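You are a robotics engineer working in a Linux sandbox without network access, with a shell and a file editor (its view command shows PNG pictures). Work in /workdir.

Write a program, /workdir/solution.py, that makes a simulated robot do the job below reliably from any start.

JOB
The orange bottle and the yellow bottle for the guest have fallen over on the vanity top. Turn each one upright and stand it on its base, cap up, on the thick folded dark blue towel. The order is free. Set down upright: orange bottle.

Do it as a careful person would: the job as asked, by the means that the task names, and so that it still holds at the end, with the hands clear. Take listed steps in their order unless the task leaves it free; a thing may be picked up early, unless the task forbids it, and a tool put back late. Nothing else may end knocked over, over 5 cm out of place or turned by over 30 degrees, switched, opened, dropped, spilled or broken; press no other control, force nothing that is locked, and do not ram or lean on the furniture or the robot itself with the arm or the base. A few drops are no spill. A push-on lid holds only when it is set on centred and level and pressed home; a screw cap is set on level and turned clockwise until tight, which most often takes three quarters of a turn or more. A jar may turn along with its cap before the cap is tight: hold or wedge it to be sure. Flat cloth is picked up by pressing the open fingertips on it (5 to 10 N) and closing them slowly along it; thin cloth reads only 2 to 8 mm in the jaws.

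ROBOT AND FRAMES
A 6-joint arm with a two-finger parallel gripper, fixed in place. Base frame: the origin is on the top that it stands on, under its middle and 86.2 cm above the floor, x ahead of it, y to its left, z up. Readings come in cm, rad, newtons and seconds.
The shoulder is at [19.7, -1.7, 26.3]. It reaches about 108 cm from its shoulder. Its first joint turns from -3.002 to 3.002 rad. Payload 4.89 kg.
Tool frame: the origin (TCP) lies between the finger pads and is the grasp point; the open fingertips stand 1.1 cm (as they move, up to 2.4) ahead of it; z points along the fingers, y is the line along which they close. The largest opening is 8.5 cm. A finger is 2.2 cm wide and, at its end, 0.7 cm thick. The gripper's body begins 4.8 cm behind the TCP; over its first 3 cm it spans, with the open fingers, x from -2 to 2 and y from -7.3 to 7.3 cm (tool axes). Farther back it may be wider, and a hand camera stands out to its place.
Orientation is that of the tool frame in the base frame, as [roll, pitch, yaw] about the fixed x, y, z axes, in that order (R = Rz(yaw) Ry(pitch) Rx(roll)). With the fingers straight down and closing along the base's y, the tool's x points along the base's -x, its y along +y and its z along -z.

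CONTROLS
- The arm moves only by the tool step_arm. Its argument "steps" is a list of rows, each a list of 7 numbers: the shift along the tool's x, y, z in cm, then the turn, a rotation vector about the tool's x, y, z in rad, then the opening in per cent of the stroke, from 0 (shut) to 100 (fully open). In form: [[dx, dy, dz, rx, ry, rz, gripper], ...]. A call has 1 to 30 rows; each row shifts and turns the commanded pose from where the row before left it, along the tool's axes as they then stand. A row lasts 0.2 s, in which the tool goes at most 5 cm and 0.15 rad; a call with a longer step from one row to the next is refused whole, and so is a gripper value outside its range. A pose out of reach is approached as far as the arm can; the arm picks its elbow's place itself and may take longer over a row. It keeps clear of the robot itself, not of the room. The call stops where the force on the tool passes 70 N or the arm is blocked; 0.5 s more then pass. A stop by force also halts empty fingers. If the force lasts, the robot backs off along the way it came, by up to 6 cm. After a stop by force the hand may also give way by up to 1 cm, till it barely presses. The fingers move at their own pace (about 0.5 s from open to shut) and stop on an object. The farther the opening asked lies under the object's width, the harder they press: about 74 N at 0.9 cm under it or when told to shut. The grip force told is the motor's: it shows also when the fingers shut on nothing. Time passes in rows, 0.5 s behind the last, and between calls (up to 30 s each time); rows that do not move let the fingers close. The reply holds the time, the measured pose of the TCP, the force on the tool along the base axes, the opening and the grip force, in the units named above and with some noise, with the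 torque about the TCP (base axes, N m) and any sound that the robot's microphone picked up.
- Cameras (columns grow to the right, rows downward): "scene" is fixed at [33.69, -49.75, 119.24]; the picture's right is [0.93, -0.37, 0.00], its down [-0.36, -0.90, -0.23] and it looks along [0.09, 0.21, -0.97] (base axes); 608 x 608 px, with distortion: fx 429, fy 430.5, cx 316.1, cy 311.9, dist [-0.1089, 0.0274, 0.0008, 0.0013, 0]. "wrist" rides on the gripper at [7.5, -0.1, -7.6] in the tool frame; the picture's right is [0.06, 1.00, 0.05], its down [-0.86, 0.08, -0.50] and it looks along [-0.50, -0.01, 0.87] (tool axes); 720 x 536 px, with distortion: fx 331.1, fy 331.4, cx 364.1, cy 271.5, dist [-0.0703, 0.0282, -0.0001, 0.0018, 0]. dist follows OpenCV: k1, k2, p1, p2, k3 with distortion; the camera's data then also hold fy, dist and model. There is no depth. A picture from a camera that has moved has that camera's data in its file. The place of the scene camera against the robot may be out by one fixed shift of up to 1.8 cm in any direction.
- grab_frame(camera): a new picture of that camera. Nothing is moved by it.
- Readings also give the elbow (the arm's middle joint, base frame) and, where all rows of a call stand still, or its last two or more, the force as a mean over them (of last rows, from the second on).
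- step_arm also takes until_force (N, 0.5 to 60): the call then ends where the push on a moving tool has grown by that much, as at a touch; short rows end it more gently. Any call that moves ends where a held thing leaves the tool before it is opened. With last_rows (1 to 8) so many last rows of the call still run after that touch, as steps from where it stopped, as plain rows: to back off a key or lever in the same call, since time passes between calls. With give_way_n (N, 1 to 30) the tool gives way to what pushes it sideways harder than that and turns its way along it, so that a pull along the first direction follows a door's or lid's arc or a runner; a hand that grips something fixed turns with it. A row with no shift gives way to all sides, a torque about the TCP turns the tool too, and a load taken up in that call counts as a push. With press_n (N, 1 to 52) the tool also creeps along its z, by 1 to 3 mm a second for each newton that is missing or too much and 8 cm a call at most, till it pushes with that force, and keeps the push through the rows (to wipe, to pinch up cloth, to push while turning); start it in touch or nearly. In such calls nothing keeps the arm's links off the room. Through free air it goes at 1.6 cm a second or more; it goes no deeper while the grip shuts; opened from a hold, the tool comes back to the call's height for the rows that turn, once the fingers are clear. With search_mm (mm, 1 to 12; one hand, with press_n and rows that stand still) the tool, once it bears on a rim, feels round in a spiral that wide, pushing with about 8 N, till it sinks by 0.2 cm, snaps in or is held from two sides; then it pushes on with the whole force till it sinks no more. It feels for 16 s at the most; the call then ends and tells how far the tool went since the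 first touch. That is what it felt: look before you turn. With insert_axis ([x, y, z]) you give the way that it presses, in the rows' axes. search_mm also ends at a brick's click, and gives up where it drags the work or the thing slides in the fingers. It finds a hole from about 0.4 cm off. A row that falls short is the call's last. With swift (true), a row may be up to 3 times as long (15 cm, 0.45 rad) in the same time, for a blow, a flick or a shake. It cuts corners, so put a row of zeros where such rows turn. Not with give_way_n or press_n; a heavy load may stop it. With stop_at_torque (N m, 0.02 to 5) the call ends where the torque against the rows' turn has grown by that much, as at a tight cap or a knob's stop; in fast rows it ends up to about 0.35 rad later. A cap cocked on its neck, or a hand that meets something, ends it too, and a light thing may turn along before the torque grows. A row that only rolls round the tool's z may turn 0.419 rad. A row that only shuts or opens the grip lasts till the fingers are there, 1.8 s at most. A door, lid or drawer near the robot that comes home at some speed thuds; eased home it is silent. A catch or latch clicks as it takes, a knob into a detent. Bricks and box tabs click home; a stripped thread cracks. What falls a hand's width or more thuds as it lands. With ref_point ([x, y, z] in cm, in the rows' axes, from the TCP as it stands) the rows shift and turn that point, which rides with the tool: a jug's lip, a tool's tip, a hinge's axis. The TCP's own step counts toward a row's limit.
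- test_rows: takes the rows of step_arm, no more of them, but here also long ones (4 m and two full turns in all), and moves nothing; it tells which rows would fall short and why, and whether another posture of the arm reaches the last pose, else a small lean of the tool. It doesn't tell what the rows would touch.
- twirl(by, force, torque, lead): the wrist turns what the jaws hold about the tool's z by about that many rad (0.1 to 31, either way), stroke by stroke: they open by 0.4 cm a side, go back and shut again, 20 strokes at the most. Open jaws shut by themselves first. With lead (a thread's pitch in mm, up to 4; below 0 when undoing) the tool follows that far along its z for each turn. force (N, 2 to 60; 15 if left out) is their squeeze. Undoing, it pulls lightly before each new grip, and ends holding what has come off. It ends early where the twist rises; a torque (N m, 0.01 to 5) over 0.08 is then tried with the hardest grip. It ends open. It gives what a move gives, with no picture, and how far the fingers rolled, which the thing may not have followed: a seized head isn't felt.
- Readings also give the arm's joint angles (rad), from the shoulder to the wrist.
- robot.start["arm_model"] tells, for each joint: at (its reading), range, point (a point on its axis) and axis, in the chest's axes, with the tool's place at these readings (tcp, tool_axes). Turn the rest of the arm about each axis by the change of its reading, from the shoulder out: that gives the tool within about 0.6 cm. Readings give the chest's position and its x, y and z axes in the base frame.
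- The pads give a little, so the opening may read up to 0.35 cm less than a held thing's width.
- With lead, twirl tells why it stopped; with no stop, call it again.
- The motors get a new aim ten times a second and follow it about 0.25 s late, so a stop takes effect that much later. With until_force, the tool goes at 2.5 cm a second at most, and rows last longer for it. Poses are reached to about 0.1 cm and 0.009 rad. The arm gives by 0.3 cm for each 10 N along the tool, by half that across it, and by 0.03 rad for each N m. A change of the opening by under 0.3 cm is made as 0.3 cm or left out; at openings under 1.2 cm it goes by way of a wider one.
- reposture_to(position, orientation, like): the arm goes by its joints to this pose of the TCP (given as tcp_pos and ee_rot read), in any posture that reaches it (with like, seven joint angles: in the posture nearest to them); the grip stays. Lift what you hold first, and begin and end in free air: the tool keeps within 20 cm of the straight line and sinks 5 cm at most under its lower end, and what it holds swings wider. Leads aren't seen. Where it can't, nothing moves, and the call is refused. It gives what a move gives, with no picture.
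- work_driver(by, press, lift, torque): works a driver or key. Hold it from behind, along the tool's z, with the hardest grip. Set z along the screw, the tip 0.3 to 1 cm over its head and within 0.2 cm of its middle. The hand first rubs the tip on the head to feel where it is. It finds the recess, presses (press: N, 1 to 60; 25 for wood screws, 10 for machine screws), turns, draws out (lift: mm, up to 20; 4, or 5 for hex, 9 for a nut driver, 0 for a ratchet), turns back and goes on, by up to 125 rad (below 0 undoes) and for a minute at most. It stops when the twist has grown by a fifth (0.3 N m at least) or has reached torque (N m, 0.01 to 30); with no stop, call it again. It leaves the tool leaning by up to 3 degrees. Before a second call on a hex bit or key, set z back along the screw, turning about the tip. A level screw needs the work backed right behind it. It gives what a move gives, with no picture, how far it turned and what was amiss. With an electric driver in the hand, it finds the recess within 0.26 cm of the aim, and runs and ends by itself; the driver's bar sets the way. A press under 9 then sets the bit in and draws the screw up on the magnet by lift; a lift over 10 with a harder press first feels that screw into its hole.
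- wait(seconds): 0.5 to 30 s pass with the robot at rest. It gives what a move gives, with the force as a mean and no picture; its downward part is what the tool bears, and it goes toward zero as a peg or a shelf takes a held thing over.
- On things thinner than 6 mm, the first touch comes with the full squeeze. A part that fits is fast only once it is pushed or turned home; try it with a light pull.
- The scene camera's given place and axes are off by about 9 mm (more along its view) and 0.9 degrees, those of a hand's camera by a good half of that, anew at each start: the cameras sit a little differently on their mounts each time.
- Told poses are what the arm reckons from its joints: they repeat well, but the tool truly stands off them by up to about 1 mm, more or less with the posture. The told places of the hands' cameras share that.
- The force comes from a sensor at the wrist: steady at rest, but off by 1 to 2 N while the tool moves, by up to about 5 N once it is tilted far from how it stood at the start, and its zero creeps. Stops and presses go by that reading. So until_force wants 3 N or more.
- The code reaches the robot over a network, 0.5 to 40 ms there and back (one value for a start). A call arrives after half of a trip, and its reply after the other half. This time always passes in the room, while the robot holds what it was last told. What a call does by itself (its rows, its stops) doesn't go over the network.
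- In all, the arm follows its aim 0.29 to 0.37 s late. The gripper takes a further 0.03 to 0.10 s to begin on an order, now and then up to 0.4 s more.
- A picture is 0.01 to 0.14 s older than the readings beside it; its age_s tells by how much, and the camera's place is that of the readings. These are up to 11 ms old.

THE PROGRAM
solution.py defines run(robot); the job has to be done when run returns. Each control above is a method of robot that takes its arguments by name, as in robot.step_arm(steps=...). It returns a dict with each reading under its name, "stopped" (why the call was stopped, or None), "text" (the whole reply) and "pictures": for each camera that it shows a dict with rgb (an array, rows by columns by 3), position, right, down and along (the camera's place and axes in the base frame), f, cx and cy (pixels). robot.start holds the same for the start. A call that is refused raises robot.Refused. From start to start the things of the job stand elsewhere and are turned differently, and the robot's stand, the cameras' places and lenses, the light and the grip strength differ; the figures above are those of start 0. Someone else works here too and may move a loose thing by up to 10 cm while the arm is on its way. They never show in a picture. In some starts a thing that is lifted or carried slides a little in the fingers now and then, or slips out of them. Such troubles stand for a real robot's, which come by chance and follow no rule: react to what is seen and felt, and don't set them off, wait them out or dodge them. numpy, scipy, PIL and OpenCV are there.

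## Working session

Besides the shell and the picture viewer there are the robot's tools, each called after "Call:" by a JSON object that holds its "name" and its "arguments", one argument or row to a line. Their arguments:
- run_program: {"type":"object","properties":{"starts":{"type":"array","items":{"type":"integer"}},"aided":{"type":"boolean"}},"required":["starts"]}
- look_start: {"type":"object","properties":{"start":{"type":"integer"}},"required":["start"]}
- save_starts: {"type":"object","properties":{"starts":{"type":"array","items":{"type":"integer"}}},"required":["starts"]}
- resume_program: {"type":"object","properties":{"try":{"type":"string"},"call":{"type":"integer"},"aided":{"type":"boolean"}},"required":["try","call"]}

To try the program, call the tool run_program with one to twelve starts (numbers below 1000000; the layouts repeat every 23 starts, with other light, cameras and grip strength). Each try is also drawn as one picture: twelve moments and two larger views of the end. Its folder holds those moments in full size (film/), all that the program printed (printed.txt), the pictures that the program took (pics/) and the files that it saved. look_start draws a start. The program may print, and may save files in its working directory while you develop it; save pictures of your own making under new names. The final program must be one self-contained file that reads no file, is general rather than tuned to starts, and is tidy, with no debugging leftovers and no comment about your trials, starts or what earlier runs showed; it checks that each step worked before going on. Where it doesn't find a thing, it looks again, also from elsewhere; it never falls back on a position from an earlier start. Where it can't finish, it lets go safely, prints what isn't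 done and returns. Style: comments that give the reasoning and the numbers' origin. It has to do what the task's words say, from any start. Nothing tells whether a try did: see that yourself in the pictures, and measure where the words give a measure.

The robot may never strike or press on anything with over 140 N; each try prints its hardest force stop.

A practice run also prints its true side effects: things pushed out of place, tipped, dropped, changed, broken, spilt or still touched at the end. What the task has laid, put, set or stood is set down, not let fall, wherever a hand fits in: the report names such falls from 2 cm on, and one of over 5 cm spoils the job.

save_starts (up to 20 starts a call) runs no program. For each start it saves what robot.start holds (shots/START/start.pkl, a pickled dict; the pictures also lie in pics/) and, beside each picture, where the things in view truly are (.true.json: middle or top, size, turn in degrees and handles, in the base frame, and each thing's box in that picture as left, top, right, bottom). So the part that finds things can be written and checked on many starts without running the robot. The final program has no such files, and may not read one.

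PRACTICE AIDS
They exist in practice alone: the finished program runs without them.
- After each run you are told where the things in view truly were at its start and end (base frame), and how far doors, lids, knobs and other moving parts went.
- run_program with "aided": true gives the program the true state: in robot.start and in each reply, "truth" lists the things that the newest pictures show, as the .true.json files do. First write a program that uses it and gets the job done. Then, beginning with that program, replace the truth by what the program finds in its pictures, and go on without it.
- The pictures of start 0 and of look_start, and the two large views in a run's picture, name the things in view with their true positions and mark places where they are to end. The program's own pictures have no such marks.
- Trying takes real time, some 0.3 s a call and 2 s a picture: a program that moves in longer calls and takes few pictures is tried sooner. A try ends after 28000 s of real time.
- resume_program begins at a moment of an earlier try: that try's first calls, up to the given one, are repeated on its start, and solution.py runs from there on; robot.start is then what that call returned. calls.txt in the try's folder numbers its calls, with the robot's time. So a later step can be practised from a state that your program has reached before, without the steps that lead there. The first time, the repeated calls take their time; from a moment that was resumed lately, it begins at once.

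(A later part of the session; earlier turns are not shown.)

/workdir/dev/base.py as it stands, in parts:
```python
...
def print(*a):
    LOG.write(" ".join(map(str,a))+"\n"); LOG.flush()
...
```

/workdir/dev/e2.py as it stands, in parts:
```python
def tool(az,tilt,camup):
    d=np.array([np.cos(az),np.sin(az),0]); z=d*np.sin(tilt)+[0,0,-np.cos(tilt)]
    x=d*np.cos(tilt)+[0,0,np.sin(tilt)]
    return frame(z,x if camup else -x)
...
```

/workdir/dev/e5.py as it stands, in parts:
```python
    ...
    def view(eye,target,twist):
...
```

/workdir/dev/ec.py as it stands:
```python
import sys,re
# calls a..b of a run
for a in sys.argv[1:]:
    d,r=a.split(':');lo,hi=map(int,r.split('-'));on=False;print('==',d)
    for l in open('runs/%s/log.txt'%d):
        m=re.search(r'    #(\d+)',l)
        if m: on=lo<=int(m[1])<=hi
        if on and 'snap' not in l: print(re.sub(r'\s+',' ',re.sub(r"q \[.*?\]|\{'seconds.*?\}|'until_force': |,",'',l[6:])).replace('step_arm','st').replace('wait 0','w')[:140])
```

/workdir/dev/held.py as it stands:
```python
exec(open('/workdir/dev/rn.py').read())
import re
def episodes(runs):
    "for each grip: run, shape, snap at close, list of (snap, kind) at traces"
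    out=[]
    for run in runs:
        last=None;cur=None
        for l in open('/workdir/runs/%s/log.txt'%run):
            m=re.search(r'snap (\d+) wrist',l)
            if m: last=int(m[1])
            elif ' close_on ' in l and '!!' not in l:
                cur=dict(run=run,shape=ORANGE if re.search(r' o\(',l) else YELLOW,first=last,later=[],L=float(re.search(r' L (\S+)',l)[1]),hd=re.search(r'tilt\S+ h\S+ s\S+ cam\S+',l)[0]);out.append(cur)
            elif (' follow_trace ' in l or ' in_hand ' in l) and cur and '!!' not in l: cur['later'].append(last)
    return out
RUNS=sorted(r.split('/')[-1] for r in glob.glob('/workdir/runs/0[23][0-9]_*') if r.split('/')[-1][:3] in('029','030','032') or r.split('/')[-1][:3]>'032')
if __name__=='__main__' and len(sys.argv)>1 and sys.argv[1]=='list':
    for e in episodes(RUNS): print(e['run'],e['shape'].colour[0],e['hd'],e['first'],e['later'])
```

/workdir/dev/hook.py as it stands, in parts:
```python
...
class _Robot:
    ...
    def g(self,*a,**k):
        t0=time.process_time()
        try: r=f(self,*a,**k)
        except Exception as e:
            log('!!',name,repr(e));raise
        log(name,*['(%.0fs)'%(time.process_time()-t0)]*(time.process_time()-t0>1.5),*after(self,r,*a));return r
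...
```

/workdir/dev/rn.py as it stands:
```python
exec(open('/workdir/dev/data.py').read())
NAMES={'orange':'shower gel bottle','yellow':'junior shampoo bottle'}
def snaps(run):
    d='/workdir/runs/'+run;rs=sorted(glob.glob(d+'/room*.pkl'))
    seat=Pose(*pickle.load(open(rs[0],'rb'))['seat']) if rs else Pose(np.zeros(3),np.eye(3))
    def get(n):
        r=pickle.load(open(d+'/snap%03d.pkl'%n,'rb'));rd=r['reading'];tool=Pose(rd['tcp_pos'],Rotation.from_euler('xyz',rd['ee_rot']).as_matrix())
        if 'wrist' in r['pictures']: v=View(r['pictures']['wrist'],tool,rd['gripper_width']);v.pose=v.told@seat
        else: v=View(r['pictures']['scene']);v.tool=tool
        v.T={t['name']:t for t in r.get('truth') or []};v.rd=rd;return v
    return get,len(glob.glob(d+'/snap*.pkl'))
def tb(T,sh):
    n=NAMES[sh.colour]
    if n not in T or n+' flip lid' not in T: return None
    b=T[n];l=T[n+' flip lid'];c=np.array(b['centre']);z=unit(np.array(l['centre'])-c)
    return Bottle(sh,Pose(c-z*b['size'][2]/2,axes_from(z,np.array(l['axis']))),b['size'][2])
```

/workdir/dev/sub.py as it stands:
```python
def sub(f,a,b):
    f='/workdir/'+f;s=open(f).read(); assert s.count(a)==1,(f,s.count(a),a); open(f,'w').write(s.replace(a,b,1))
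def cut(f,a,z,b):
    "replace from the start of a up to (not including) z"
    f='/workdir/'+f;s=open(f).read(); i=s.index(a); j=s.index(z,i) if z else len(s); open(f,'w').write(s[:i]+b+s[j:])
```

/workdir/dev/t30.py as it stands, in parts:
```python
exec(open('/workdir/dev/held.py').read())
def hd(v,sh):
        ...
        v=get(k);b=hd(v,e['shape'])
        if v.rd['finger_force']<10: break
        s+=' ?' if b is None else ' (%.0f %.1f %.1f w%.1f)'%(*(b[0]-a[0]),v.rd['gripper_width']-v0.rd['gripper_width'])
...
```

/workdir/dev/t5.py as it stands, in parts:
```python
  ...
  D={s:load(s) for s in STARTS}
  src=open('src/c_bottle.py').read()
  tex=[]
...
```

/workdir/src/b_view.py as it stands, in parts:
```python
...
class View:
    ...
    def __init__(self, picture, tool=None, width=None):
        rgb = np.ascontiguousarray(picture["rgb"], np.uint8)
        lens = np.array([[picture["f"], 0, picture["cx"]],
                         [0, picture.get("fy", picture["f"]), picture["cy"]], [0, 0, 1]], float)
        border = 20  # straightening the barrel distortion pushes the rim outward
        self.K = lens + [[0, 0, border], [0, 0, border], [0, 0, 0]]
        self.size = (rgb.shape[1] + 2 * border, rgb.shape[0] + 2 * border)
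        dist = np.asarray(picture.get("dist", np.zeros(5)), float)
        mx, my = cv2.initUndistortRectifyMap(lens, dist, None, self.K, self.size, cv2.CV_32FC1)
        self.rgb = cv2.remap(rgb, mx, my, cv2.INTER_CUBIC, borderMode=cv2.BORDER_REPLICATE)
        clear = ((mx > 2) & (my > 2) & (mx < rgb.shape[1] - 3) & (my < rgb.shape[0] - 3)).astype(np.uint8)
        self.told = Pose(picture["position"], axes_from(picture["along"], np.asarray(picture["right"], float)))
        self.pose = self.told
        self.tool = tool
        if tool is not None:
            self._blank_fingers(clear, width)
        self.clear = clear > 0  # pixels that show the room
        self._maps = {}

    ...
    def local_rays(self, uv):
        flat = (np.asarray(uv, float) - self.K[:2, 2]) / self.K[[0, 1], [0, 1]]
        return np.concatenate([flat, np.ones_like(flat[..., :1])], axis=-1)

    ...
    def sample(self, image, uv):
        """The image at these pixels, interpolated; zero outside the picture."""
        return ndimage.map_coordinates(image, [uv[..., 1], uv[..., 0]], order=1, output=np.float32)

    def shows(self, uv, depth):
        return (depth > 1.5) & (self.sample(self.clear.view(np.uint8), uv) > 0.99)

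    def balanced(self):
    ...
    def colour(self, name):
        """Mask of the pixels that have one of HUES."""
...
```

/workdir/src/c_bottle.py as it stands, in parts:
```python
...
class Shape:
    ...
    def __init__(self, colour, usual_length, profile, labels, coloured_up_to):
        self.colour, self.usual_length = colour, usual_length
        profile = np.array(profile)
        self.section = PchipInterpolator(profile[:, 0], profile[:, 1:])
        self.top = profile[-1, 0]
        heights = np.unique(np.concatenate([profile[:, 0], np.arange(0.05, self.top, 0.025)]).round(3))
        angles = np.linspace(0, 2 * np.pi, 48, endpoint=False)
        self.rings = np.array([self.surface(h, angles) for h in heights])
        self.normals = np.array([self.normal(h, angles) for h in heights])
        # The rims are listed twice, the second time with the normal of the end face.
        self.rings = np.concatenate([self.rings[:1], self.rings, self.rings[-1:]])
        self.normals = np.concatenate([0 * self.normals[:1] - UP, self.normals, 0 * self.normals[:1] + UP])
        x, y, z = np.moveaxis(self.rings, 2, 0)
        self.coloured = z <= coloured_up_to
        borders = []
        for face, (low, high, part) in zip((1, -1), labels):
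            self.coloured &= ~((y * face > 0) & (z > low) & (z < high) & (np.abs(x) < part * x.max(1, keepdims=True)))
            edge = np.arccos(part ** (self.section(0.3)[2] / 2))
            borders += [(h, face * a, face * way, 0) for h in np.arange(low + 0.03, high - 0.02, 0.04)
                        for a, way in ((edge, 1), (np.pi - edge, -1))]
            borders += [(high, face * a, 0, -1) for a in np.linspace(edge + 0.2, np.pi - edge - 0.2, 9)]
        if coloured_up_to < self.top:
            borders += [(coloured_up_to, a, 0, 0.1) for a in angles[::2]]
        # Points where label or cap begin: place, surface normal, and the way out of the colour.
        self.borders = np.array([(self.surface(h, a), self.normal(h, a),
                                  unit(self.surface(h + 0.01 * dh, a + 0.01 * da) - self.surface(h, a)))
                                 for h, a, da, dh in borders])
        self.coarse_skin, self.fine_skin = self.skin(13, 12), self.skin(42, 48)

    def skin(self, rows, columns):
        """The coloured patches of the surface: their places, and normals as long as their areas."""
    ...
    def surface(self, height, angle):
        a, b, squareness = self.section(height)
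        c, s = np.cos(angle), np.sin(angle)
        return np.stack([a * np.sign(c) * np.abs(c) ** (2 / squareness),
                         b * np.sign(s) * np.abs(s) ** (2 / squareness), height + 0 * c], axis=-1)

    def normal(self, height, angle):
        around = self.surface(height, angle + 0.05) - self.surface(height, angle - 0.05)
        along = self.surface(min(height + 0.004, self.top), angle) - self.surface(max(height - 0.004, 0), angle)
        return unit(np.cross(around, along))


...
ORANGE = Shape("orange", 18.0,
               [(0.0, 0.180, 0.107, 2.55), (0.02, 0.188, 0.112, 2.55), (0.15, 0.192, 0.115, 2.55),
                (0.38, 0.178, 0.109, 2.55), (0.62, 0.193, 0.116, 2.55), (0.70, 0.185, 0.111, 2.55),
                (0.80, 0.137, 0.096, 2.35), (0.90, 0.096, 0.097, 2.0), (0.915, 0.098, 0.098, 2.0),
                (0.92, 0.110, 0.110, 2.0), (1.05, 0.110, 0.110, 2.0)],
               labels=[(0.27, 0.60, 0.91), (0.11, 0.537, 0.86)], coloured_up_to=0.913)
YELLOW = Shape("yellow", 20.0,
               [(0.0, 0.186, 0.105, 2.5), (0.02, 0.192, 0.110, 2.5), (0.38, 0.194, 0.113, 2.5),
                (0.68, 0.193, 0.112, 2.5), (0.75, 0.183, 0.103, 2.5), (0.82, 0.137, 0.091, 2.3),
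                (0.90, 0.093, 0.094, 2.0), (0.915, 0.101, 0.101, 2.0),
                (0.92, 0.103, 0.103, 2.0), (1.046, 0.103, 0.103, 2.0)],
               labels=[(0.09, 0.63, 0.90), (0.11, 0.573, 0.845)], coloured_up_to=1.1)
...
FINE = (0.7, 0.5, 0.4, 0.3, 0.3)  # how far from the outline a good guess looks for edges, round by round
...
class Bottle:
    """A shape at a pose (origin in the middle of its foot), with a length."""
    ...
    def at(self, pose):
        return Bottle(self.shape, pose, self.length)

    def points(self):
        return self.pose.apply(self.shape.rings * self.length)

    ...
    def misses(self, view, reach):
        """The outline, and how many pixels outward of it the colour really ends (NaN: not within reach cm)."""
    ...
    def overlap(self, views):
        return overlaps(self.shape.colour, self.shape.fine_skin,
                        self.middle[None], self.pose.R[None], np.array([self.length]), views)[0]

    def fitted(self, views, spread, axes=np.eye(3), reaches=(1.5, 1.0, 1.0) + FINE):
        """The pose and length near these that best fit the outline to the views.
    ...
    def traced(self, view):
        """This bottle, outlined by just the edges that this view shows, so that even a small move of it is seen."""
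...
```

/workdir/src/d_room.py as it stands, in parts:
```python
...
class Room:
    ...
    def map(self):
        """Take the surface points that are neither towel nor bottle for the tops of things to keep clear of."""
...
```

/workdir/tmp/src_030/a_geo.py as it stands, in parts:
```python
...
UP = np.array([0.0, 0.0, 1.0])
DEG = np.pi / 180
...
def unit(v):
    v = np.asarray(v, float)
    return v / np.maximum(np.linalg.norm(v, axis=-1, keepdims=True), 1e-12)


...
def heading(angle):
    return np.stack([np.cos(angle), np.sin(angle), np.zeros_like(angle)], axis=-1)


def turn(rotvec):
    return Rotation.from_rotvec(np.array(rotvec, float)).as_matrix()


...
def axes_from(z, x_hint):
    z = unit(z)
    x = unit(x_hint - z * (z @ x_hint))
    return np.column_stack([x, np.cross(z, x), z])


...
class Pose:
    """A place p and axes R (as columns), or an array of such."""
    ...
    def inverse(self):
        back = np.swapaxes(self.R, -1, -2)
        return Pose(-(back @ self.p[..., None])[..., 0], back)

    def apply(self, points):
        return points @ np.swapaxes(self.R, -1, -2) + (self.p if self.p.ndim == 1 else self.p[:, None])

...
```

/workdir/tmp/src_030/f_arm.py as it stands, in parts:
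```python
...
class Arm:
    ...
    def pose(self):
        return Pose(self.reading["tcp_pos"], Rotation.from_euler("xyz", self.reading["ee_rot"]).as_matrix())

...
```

```bash
cd /workdir && python - <<'E'
exec(open('/workdir/dev/sub.py').read())
sub('src/b_view.py','''        clear = ((mx > 2) & (my > 2) & (mx < rgb.shape[1] - 3) & (my < rgb.shape[0] - 3)).astype(np.uint8)
''','''        self.framed = ((mx > 2) & (my > 2) & (mx < rgb.shape[1] - 3) & (my < rgb.shape[0] - 3)).astype(np.uint8)
        clear = self.framed.copy()
''')
sub('src/b_view.py','''        return (depth > 1.5) & (self.sample(self.clear.view(np.uint8), uv) > 0.99)
''','''        shown = self.sample(self.clear.view(np.uint8), uv) > 0.99
        if self.tool is not None and depth.size and depth.min() < 10:
            # The fingers, which end at x = 2, cannot hide what is between them and the camera.
            x = (self.tool.inverse() @ self.pose).apply(self.local_rays(uv) * depth[..., None])[..., 0]
            shown |= (x > 2) & (depth < 10) & (self.sample(self.framed, uv) > 0.99)
        return shown & (depth > 1.5)
''')
cut('src/c_bottle.py','''        if coloured_up_to < self.top:
''','''        self.coarse_skin, self.fine_skin''','''        # Points where label or cap begin: place, surface normal, and the way out of the colour.
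        borders = [(self.surface(h, a), self.normal(h, a),
                    unit(self.surface(h + 0.01 * dh, a + 0.01 * da) - self.surface(h, a))) for h, a, da, dh in borders]
        if coloured_up_to < self.top:
            borders += [(self.surface(0.92, a), heading(a), UP) for a in angles]
        self.borders = np.array(borders)
''')
E
cat > dev/t31.py <<'E'
exec(open('/workdir/dev/held.py').read())
import os
def hd(b,tool):
    h=b.pose.inverse()@tool
    return np.array([np.degrees(np.arcsin(-h.R[2,2])),h.p[2],-h.p[:2]@unit(h.R[:2,2])])
def cases():
    for e in episodes(RUNS):
        if not e['later']: continue
        get,_=snaps(e['run']);v0=get(e['first']);t0=tb(v0.T,e['shape'])
        if t0 is None: continue
        # both rolls of the true frame, as the labels differ
        opts=[Bottle(e['shape'],Pose(t0.middle-.5*e['L']*t0.axis,t0.pose.R@turn([0,0,r])),e['L']) for r in(0,np.pi)]
        b0=max(opts,key=lambda b:b.overlap([get(e['first']-1),v0]))
        later=[]
        for k in e['later']:
            v=get(k);t=tb(v.T,e['shape'])
            if v.rd['finger_force']<10: break
            if t: later.append((k,v,hd(t,v.tool)-hd(t0,v0.tool)))
        yield e,v0,b0,later
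def track(mode,b0,v0,later):
    up=b0.lean<.5
    spread=[.05,.5,1,.03,.005,.02,1e-4] if up else [.05,1,.5,.15,.005,.02,1e-4]
    def fit(b,v,starts):
        ax=axes_from(b.axis,v.tool.R[:,1]);fs=[]
        for drop,ang in starts:
            T=turn(ang*v.tool.R[:,1]);g=b.at(Pose(v.tool.p+T@(b.pose.p-v.tool.p)-drop*UP,T@b.pose.R))
            f=g.fitted([v],spread,ax,reaches=(1,.7,.5,.4,.3,.3));m=f.misses(v,.15)[-1]
            fs.append((np.isfinite(m).sum()/(len(m)+10)-.1*(drop!=0 or ang!=0),f))
        return max(fs,key=lambda x:x[0])
    starts=[(0,0),(1.5,0),(3,0),(4.5,0)] if up else [(0,0),(1.5,0),(3,0),(0,.25),(0,-.25)]
    if mode=='trace': b=b0.traced(v0)
    else:
        b=b0.fitted([v0],[.1,.3,.3,.02,.02,.1,1e-4],axes_from(b0.axis,v0.tool.R[:,1]),reaches=FINE[2:])
    h0=hd(b,v0.tool);hold=b.pose.inverse()@v0.tool;out=[]
    for k,v,d in later:
        sc,f=fit(b.at(v.tool@hold.inverse()),v,starts);hold=f.pose.inverse()@v.tool
        out.append(hd(f,v.tool)-h0-d)
    return np.array(out),h0-hd(b0,v0.tool)
if __name__=='__main__':
  for e,v0,b0,later in cases():
    s=''
    big=max((d for _,_,d in later),key=lambda d:np.abs(d*[.2,1,1]).max())
    for mode in('trace','abs'):
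        er,bias=track(mode,b0,v0,later);w=er[np.abs(er).argmax(0),range(3)];s+=' | %4.1f %4.1f %4.1f'%tuple(w)
    print('%-6s'%e['run'][1:].replace('_start','_'),e['first'],e['shape'].colour[0],'lie' if b0.lean>.5 else 'UP ',e['hd'].split()[0][4:6],e['hd'][-2],'true %3.0f %4.1f %4.1f'%tuple(big),s,'bias %.1f %.1f %.1f'%tuple(bias))
E
time python dev/t31.py
```

```text
29_1   13 o lie 9. + true  -1  0.0  2.8  | -8.8 -0.8 -0.7 | -0.2  0.0 -0.1 bias 1.1 0.0 -0.1
29_14  13 o lie 10 + true   1  0.1  0.0  | -1.0 -0.1 -0.1 | 15.9  0.4  1.0 bias 0.2 -0.0 -0.1
29_6   13 o lie 12 + true   0  0.0  0.0  | -0.3 -0.0 -0.0 | -0.6 -0.0 -0.1 bias 0.0 -0.1 -0.1
29_8   13 o lie 41 - true  -3 -0.3  0.9  | -1.1  0.2 -0.1 | -0.9  0.2 -0.1 bias -0.0 -0.2 -0.3
30_14  13 o lie 11 + true   0  0.1  0.1  | -1.5 -0.1 -0.2 | 11.5  0.3  0.7 bias -0.0 -0.0 -0.0
30_14  20 o UP  25 + true   0 -0.1  0.0  |  0.6  0.1  0.1 |  1.1 -0.1  0.1 bias 0.8 -0.2 -0.0
30_14  30 y UP  29 - true   0  0.1  0.1  |  2.5 -0.7 -0.2 |  3.4  1.1 -0.2 bias -0.1 -0.2 -0.1
30_3   18 o lie 10 + true   0 -0.1  0.3  | -0.4 -0.1 -0.1 |  0.7 -0.1  0.1 bias 0.4 0.0 0.0
30_3   24 o UP  29 + true   0  0.4 -0.2  |  1.2  0.6  0.2 |  0.5  0.8  0.1 bias -0.1 0.0 -0.0
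30_3   33 y UP  39 - true   2  0.4 -0.0  | -1.4 -0.2  0.2 | -1.3 -0.5 -0.1 bias -0.9 -0.3 0.1
30_8   17 o lie 39 - true   0 -0.0  0.1  | -0.1  0.0 -0.0 | -0.3 -0.0 -0.0 bias -0.1 -0.3 -0.1
30_8   23 o lie 39 - true  -8 -0.7  1.0  |  1.4  0.2  0.1 |  1.2  0.2  0.1 bias -0.3 -0.3 -0.2
30_9   13 o lie 10 + true  -1 -0.0 -0.0  |  0.3  0.0  0.0 | -1.8  0.1 -0.2 bias 0.5 -0.1 -0.2
30_9   19 o lie 10 + true  -0 -0.1  1.7  | -0.3  0.0  0.0 | -0.2  0.0 -0.0 bias -0.7 -0.1 -0.2
30_9   25 o lie 9. + true  -1  0.0 -0.1  |  1.6  0.1  0.2 |  1.8  0.1  0.2 bias -0.7 -0.2 -0.2
30_9   31 o UP  25 + true   0  3.8 -0.0  |  0.7 -2.3 -0.7 |  2.3 -3.9  0.1 bias 0.4 0.2 0.0
32_10  13 o lie 12 + true   0 -0.2  0.0  | -1.4  0.2 -0.3 | -3.0 -0.1 -0.4 bias 1.8 0.1 -0.2
32_10  19 y UP  19 - true  -0  0.1 -0.1  |  0.5  0.1  0.1 |  1.2  0.2 -0.2 bias -1.1 -0.2 -0.2
32_10  31 o UP  -0 + true  -0  0.1  0.0  |  0.4 -0.1 -0.1 |  3.1 -0.7 -0.6 bias 0.6 0.0 -0.2
32_10  43 y UP  10 + true  -1 -0.0  0.0  |  0.5  0.2 -0.0 |  3.6  0.4  0.3 bias 1.1 -0.2 -0.2
32_10  49 y UP  14 + true  -0  0.0 -0.1  | -0.3 -0.1 -0.1 |  3.0 -0.1  0.2 bias 0.6 0.1 -0.1
32_11  13 o lie 10 + true   0 -0.0  0.1  |  0.2 -0.1 -0.1 | -0.9 -0.0 -0.1 bias -0.0 -0.1 -0.1
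32_11  19 y UP  29 - true   0  0.0  0.1  | -5.6 -1.1  0.8 | -3.2  0.6 -0.3 bias -0.3 -0.3 0.1
32_11  35 o UP  14 + true   0  0.0  0.0  |  0.6 -0.3 -0.1 |  1.1  0.3  0.3 bias -0.1 0.1 -0.0
32_11  47 y UP  48 + true  -0 -0.1 -0.0  |  1.4  0.1  0.2 |  1.1  0.1  0.2 bias -0.1 -0.0 0.0
32_11  53 y UP  41 + true   0  0.1  0.0  |  0.3  0.0  0.0 |  2.5  0.1  0.3 bias -0.2 0.1 0.0
32_11  65 o lie 30 + true   1 -0.0  0.1  | -0.4  0.0 -0.1 |  0.5  0.0 -0.1 bias 0.1 -0.1 -0.1
32_12  19 o lie 9. + true -21 -0.1 -0.5  |  2.0 -0.0  0.3 | -1.8 -0.1  0.2 bias -0.7 0.1 -0.1
32_12  28 y UP  19 - true   1 -0.1  0.1  | -2.1  0.3  0.1 | -3.3 -0.6  0.3 bias -0.4 -0.1 -0.0
32_12  46 o lie 29 + true   1 -0.0  0.1  |  1.1 -0.2  0.1 | -0.6  0.3 -0.1 bias 0.2 0.2 -0.0
32_12  58 o UP  15 + true  -0 -0.0 -0.0  | -0.4  0.3  0.2 |  4.6 -0.1  0.2 bias 0.9 0.2 0.1
32_12  70 y lie 50 - true  -1 -0.0 -0.1  |  2.8  0.1 -0.1 |  1.5  0.1 -0.2 bias -0.4 -0.3 -0.0
32_13  13 o lie 10 + true   0  0.0  2.1  | -0.1  0.1 -0.0 | -3.4  0.0 -0.4 bias 0.3 -0.1 -0.1
32_13  26 o lie 9. + true   0  0.2  0.0  |  0.5 -0.1  0.0 |  1.3 -0.1  0.1 bias -0.2 0.0 -0.0
32_13  32 y UP  19 - true   0  2.5  0.6  | -0.2 -1.5 -0.1 | -0.5 -0.8  0.1 bias -0.2 -0.1 -0.1
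32_13  39 y UP  24 - true   0  3.3  0.9  | -0.8  0.3  0.0 | -0.5  0.3 -0.1 bias -0.3 -0.1 -0.2
32_13  46 y UP  24 - true   1  2.0 -0.0  | -0.9 -1.3 -0.1 | -1.0 -0.4  0.1 bias -0.1 -0.2 -0.1
32_13  53 y lie 40 - true   0  0.1  0.0  | -0.5 -0.1  0.0 |  0.1 -0.2 -0.1 bias -0.6 -0.1 -0.3
32_14  13 o lie 10 + true   0  0.0  0.0  | -0.9 -0.0 -0.1 |  2.1  0.1  0.2 bias -0.1 -0.1 -0.1
32_14  19 y UP  34 + true   0  0.0 -0.0  | -0.5 -0.0  0.1 | -0.4 -0.0  0.1 bias 0.0 0.0 -0.0
32_14  31 o UP  19 + true  -1  0.0  0.0  | -1.0 -0.4 -0.1 | -1.8  0.6  0.3 bias -0.0 0.3 0.0
32_14  43 y UP  13 + true  -0  0.0 -0.0  |  0.4  0.1  0.0 |  0.8 -0.0 -0.0 bias 0.5 -0.2 -0.0
32_2   13 o lie 9. + true  -1  0.0 -0.0  |  1.3 -0.1  0.1 |  3.3 -0.0  0.2 bias -0.4 -0.1 -0.1
32_2   19 y UP  36 + true  -1 -0.0  0.1  |  0.8  0.1  0.0 |  0.3  0.1 -0.0 bias -0.2 -0.1 0.1
32_2   31 o UP  14 + true  -2  2.6  0.1  |  1.6  0.1 -0.0 |  1.0  0.9  0.4 bias -0.1 -0.1 -0.0
32_2   38 o UP  10 + true   2 -0.3 -0.6  | -1.2 -0.3 -0.4 |  1.7 -0.4 -0.3 bias -0.1 0.0 0.0
32_4   13 o lie 9. + true   1  0.1  0.1  | -1.5 -0.0 -0.3 | -2.8 -0.1 -0.4 bias 1.5 -0.1 -0.0
32_4   19 y UP  29 - true  -0 -0.0  0.0  |  0.5  0.0 -0.1 |  1.9 -0.4  0.1 bias -0.4 -0.2 -0.1
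32_4   37 o UP  9. + true   1 -0.1  0.0  | -0.9  0.6  0.4 | -1.6  1.0  0.7 bias -0.1 0.1 0.0
32_5   13 o lie 19 + true  -0  0.1 -0.1  |  0.4 -0.1  0.0 | -1.2 -0.1 -0.1 bias -0.1 -0.1 -0.2
32_5   19 y UP  29 - true   0 -0.1 -0.0  |  0.3 -1.1  0.4 |  1.0  0.8 -0.2 bias -0.6 -0.2 0.1
32_5   31 o UP  9. + true  -1  0.0  0.0  |  0.6  0.2  0.2 |  0.6 -0.6 -0.5 bias -0.2 0.1 0.1
real	0m37.198s
user	0m38.464s
sys	0m0.587s
```

```bash
cd /workdir && cat > dev/t32.py <<'E'
exec(open('/workdir/dev/held.py').read())
for a in sys.argv[1:]:
    run,ks=a.split(':');get,_=snaps(run)
    for k in map(int,ks.split(',')):
        v=get(k);o=tb(v.T,ORANGE);y=tb(v.T,YELLOW)
        P=v.tool.inverse().apply(o.points().reshape(-1,3));m=np.abs(P[:,0])<2
        print(run,k,'w',v.rd['gripper_width'],'F',v.rd['ft_force'],'zmin %.2f'%P[m,2].min(),'at x %.1f'%P[m][P[m,2].argmin(),0],'zmin(|x|<1) %.2f'%P[np.abs(P[:,0])<1,2].min(),'O lean %.1f'%(o.lean/DEG),'foot',o.pose.p,y and ('Y %.1f'%(y.lean/DEG),y.pose.p))
E
python dev/t32.py 032_start14:34,35,37 032_start10:34,35,37 032_start11:38,39,41 032_start4:40,41 032_start5:34,35; python dev/ec.py 032_start14:108-128 | cut -c1-150
```

```text
032_start14 34 w 4.28 F [-0.7, 1.0, -0.8] zmin -3.00 at x -1.0 zmin(|x|<1) -2.93 O lean 0.8 foot [40.91  1.49 10.2 ] ('Y 5.4', array([40.49,  9.95,  1.95]))
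032_start14 35 w 4.72 F [-1.2, 0.8, 1.9] zmin -3.96 at x -1.5 zmin(|x|<1) -3.94 O lean 3.6 foot [40.99  2.77  2.02] ('Y 11.4', array([40.56, 10.  ,  2.  ]))
032_start14 37 w 7.32 F [-1.3, 1.0, 2.0] zmin -3.97 at x -1.5 zmin(|x|<1) -3.94 O lean 3.6 foot [40.99  2.77  2.02] ('Y 11.4', array([40.56, 10.  ,  2.  ]))
032_start10 34 w 4.64 F [3.8, 5.7, -2.0] zmin -3.03 at x -1.9 zmin(|x|<1) -2.95 O lean 0.8 foot [41.61 -6.49 10.6 ] ('Y 5.5', array([32.75, -4.3 ,  2.35]))
032_start10 35 w 5.08 F [3.1, 5.8, 0.0] zmin -4.81 at x -1.8 zmin(|x|<1) -4.79 O lean 6.1 foot [40.55 -5.73  2.56] ('Y 12.2', array([32.81, -4.44,  2.45]))
032_start10 37 w 7.68 F [3.0, 5.9, 0.2] zmin -4.81 at x -1.8 zmin(|x|<1) -4.79 O lean 6.1 foot [40.55 -5.73  2.56] ('Y 12.2', array([32.81, -4.44,  2.45]))
032_start11 38 w 4.64 F [0.8, 1.7, -3.3] zmin -3.53 at x -1.2 zmin(|x|<1) -3.51 O lean 0.5 foot [41.19  0.4  10.1 ] ('Y 7.8', array([31.67,  1.44,  1.6 ]))
032_start11 39 w 5.04 F [1.3, 1.9, 2.1] zmin -4.98 at x -1.4 zmin(|x|<1) -4.91 O lean 5.0 foot [39.55  0.49  1.74] ('Y 13.8', array([31.64,  1.57,  1.72]))
032_start11 41 w 7.64 F [1.1, 2.0, 2.1] zmin -4.98 at x -1.4 zmin(|x|<1) -4.91 O lean 5.0 foot [39.55  0.49  1.74] ('Y 13.8', array([31.64,  1.57,  1.72]))
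032_start4 40 w 3.64 F [-1.6, 1.1, -1.9] zmin -2.78 at x -0.7 zmin(|x|<1) -2.78 O lean 1.0 foot [41.5 -1.1 10.9] ('Y 5.1', array([33.74, -0.71,  2.58]))
032_start4 41 w 4.05 F [-2.3, 1.5, -0.3] zmin -3.50 at x -0.8 zmin(|x|<1) -3.50 O lean 2.2 foot [39.71 -0.8   2.61] ('Y 7.5', array([33.77, -0.69,  2.52]))
032_start5 34 w 3.8 F [-3.2, 3.1, 1.1] zmin -2.68 at x -0.8 zmin(|x|<1) -2.68 O lean 0.0 foot [41.9   3.3  10.45] ('Y 5.0', array([34.24,  4.89,  2.18]))
032_start5 35 w 4.21 F [-4.0, 3.1, 4.6] zmin -2.70 at x -0.7 zmin(|x|<1) -2.70 O lean 0.0 foot [40.1   3.6   2.15] ('Y 6.1', array([34.05,  5.11,  2.1 ]))
== 032_start14
 #109 st 15 [65.53 21.69 14.86] F [-0.5 0.5 0.0] w 8.52 0.10 s0 j5 
 #110 w [65.53 21.68 14.88] F [-0.54 0.34 0.16] w 8.52 0.20 s0 j5 
 confirm o(61168) lean 0.1 L 18.2 | err(0.10.0-0.0) ax(-0.3-0.3) yaw-1 true(0.50.4) L 18.2 
 #112 st 26 {7} [60.6 16.02 12.13] F [0.0 0.9 0.0] w 8.52 0.10 s0 j5 
 #113 w [60.59 16.04 12.13] F [0.0 0.76 0.16] w 8.52 0.20 s0 j5 
 #114 st 3 [60.59 16.05 12.15] F [-0.2 1.18 0.39] w 4.28 23.80 s0 j5 
 close_on 3 tilt19.8 h0.718 s0.05 cam+1 o(61168) lean 0.2 L 18.2 | err(-0.00.0-0.0) ax(0.4-0.3) yaw-1 true(-0.40.5) L 18.2 
 #116 st 7 [60.61 16.03 16.11] F [-0.2 0.0 -3.0] w 4.28 23.40 s0 j5 
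 #117 w [60.61 16.03 16.09] F [-0.27 0.08 -3.02] w 4.28 23.20 s0 j5 
 follow_trace tilt19.8 h0.718 s0.05 cam+1 o(611612) lean 0.2 L 18.2 | err(0.0-0.00.0) ax(0.00.2) yaw-1 true(0.00.0) L 18.2 
 #119 st 30 [41.32 -0.81 24.15] F [-1.9 1.1 -1.2] w 4.28 23.40 s0 j5 
 #120 st 1 [41.35 -0.86 23.27] F [-1.3 1.2 -1.1] w 4.28 23.30 s0 j5 
 #121 w [41.34 -0.87 23.28] F [-1.27 1.11 -1.05] w 4.28 23.60 s0 j5 
 follow_trace tilt19.9 h0.718 s-0.01 cam+1 o(41-119) lean 0.4 L 18.2 | err(-0.10.10.0) ax(-0.2-0.8) yaw-1 true(0.11.2) L 18.2 
 #123 st 5 [41.14 1.31 23.34] F [-0.6 1.1 -0.9] w 4.28 23.70 s1 j5 
 #124 w [41.14 1.31 23.33] F [-0.74 1.13 -0.9] w 4.28 23.20 s1 j5 
 follow_trace tilt19.8 h0.717 s0.00 cam+1 o(41119) lean 0.2 L 18.2 | err(-0.1-0.10.1) ax(0.40.5) yaw-0 true(-0.6-0.5) L 18.2 
 #126 w [41.14 1.31 23.33] F [-0.72 1.13 -0.87] w 4.28 23.60 s1 j5 
 #127 st 30 {11.18} [41.01 2.97 14.61] F [-0.5 -0.6 7.7] w 4.28 23.60 s1 j8 stopped in row 27: the force on the tool changed by as much as w
 #128 w [41.01 2.97 14.61] F [-0.34 -0.59 7.67] w 4.28 23.70 s1 j8 
```

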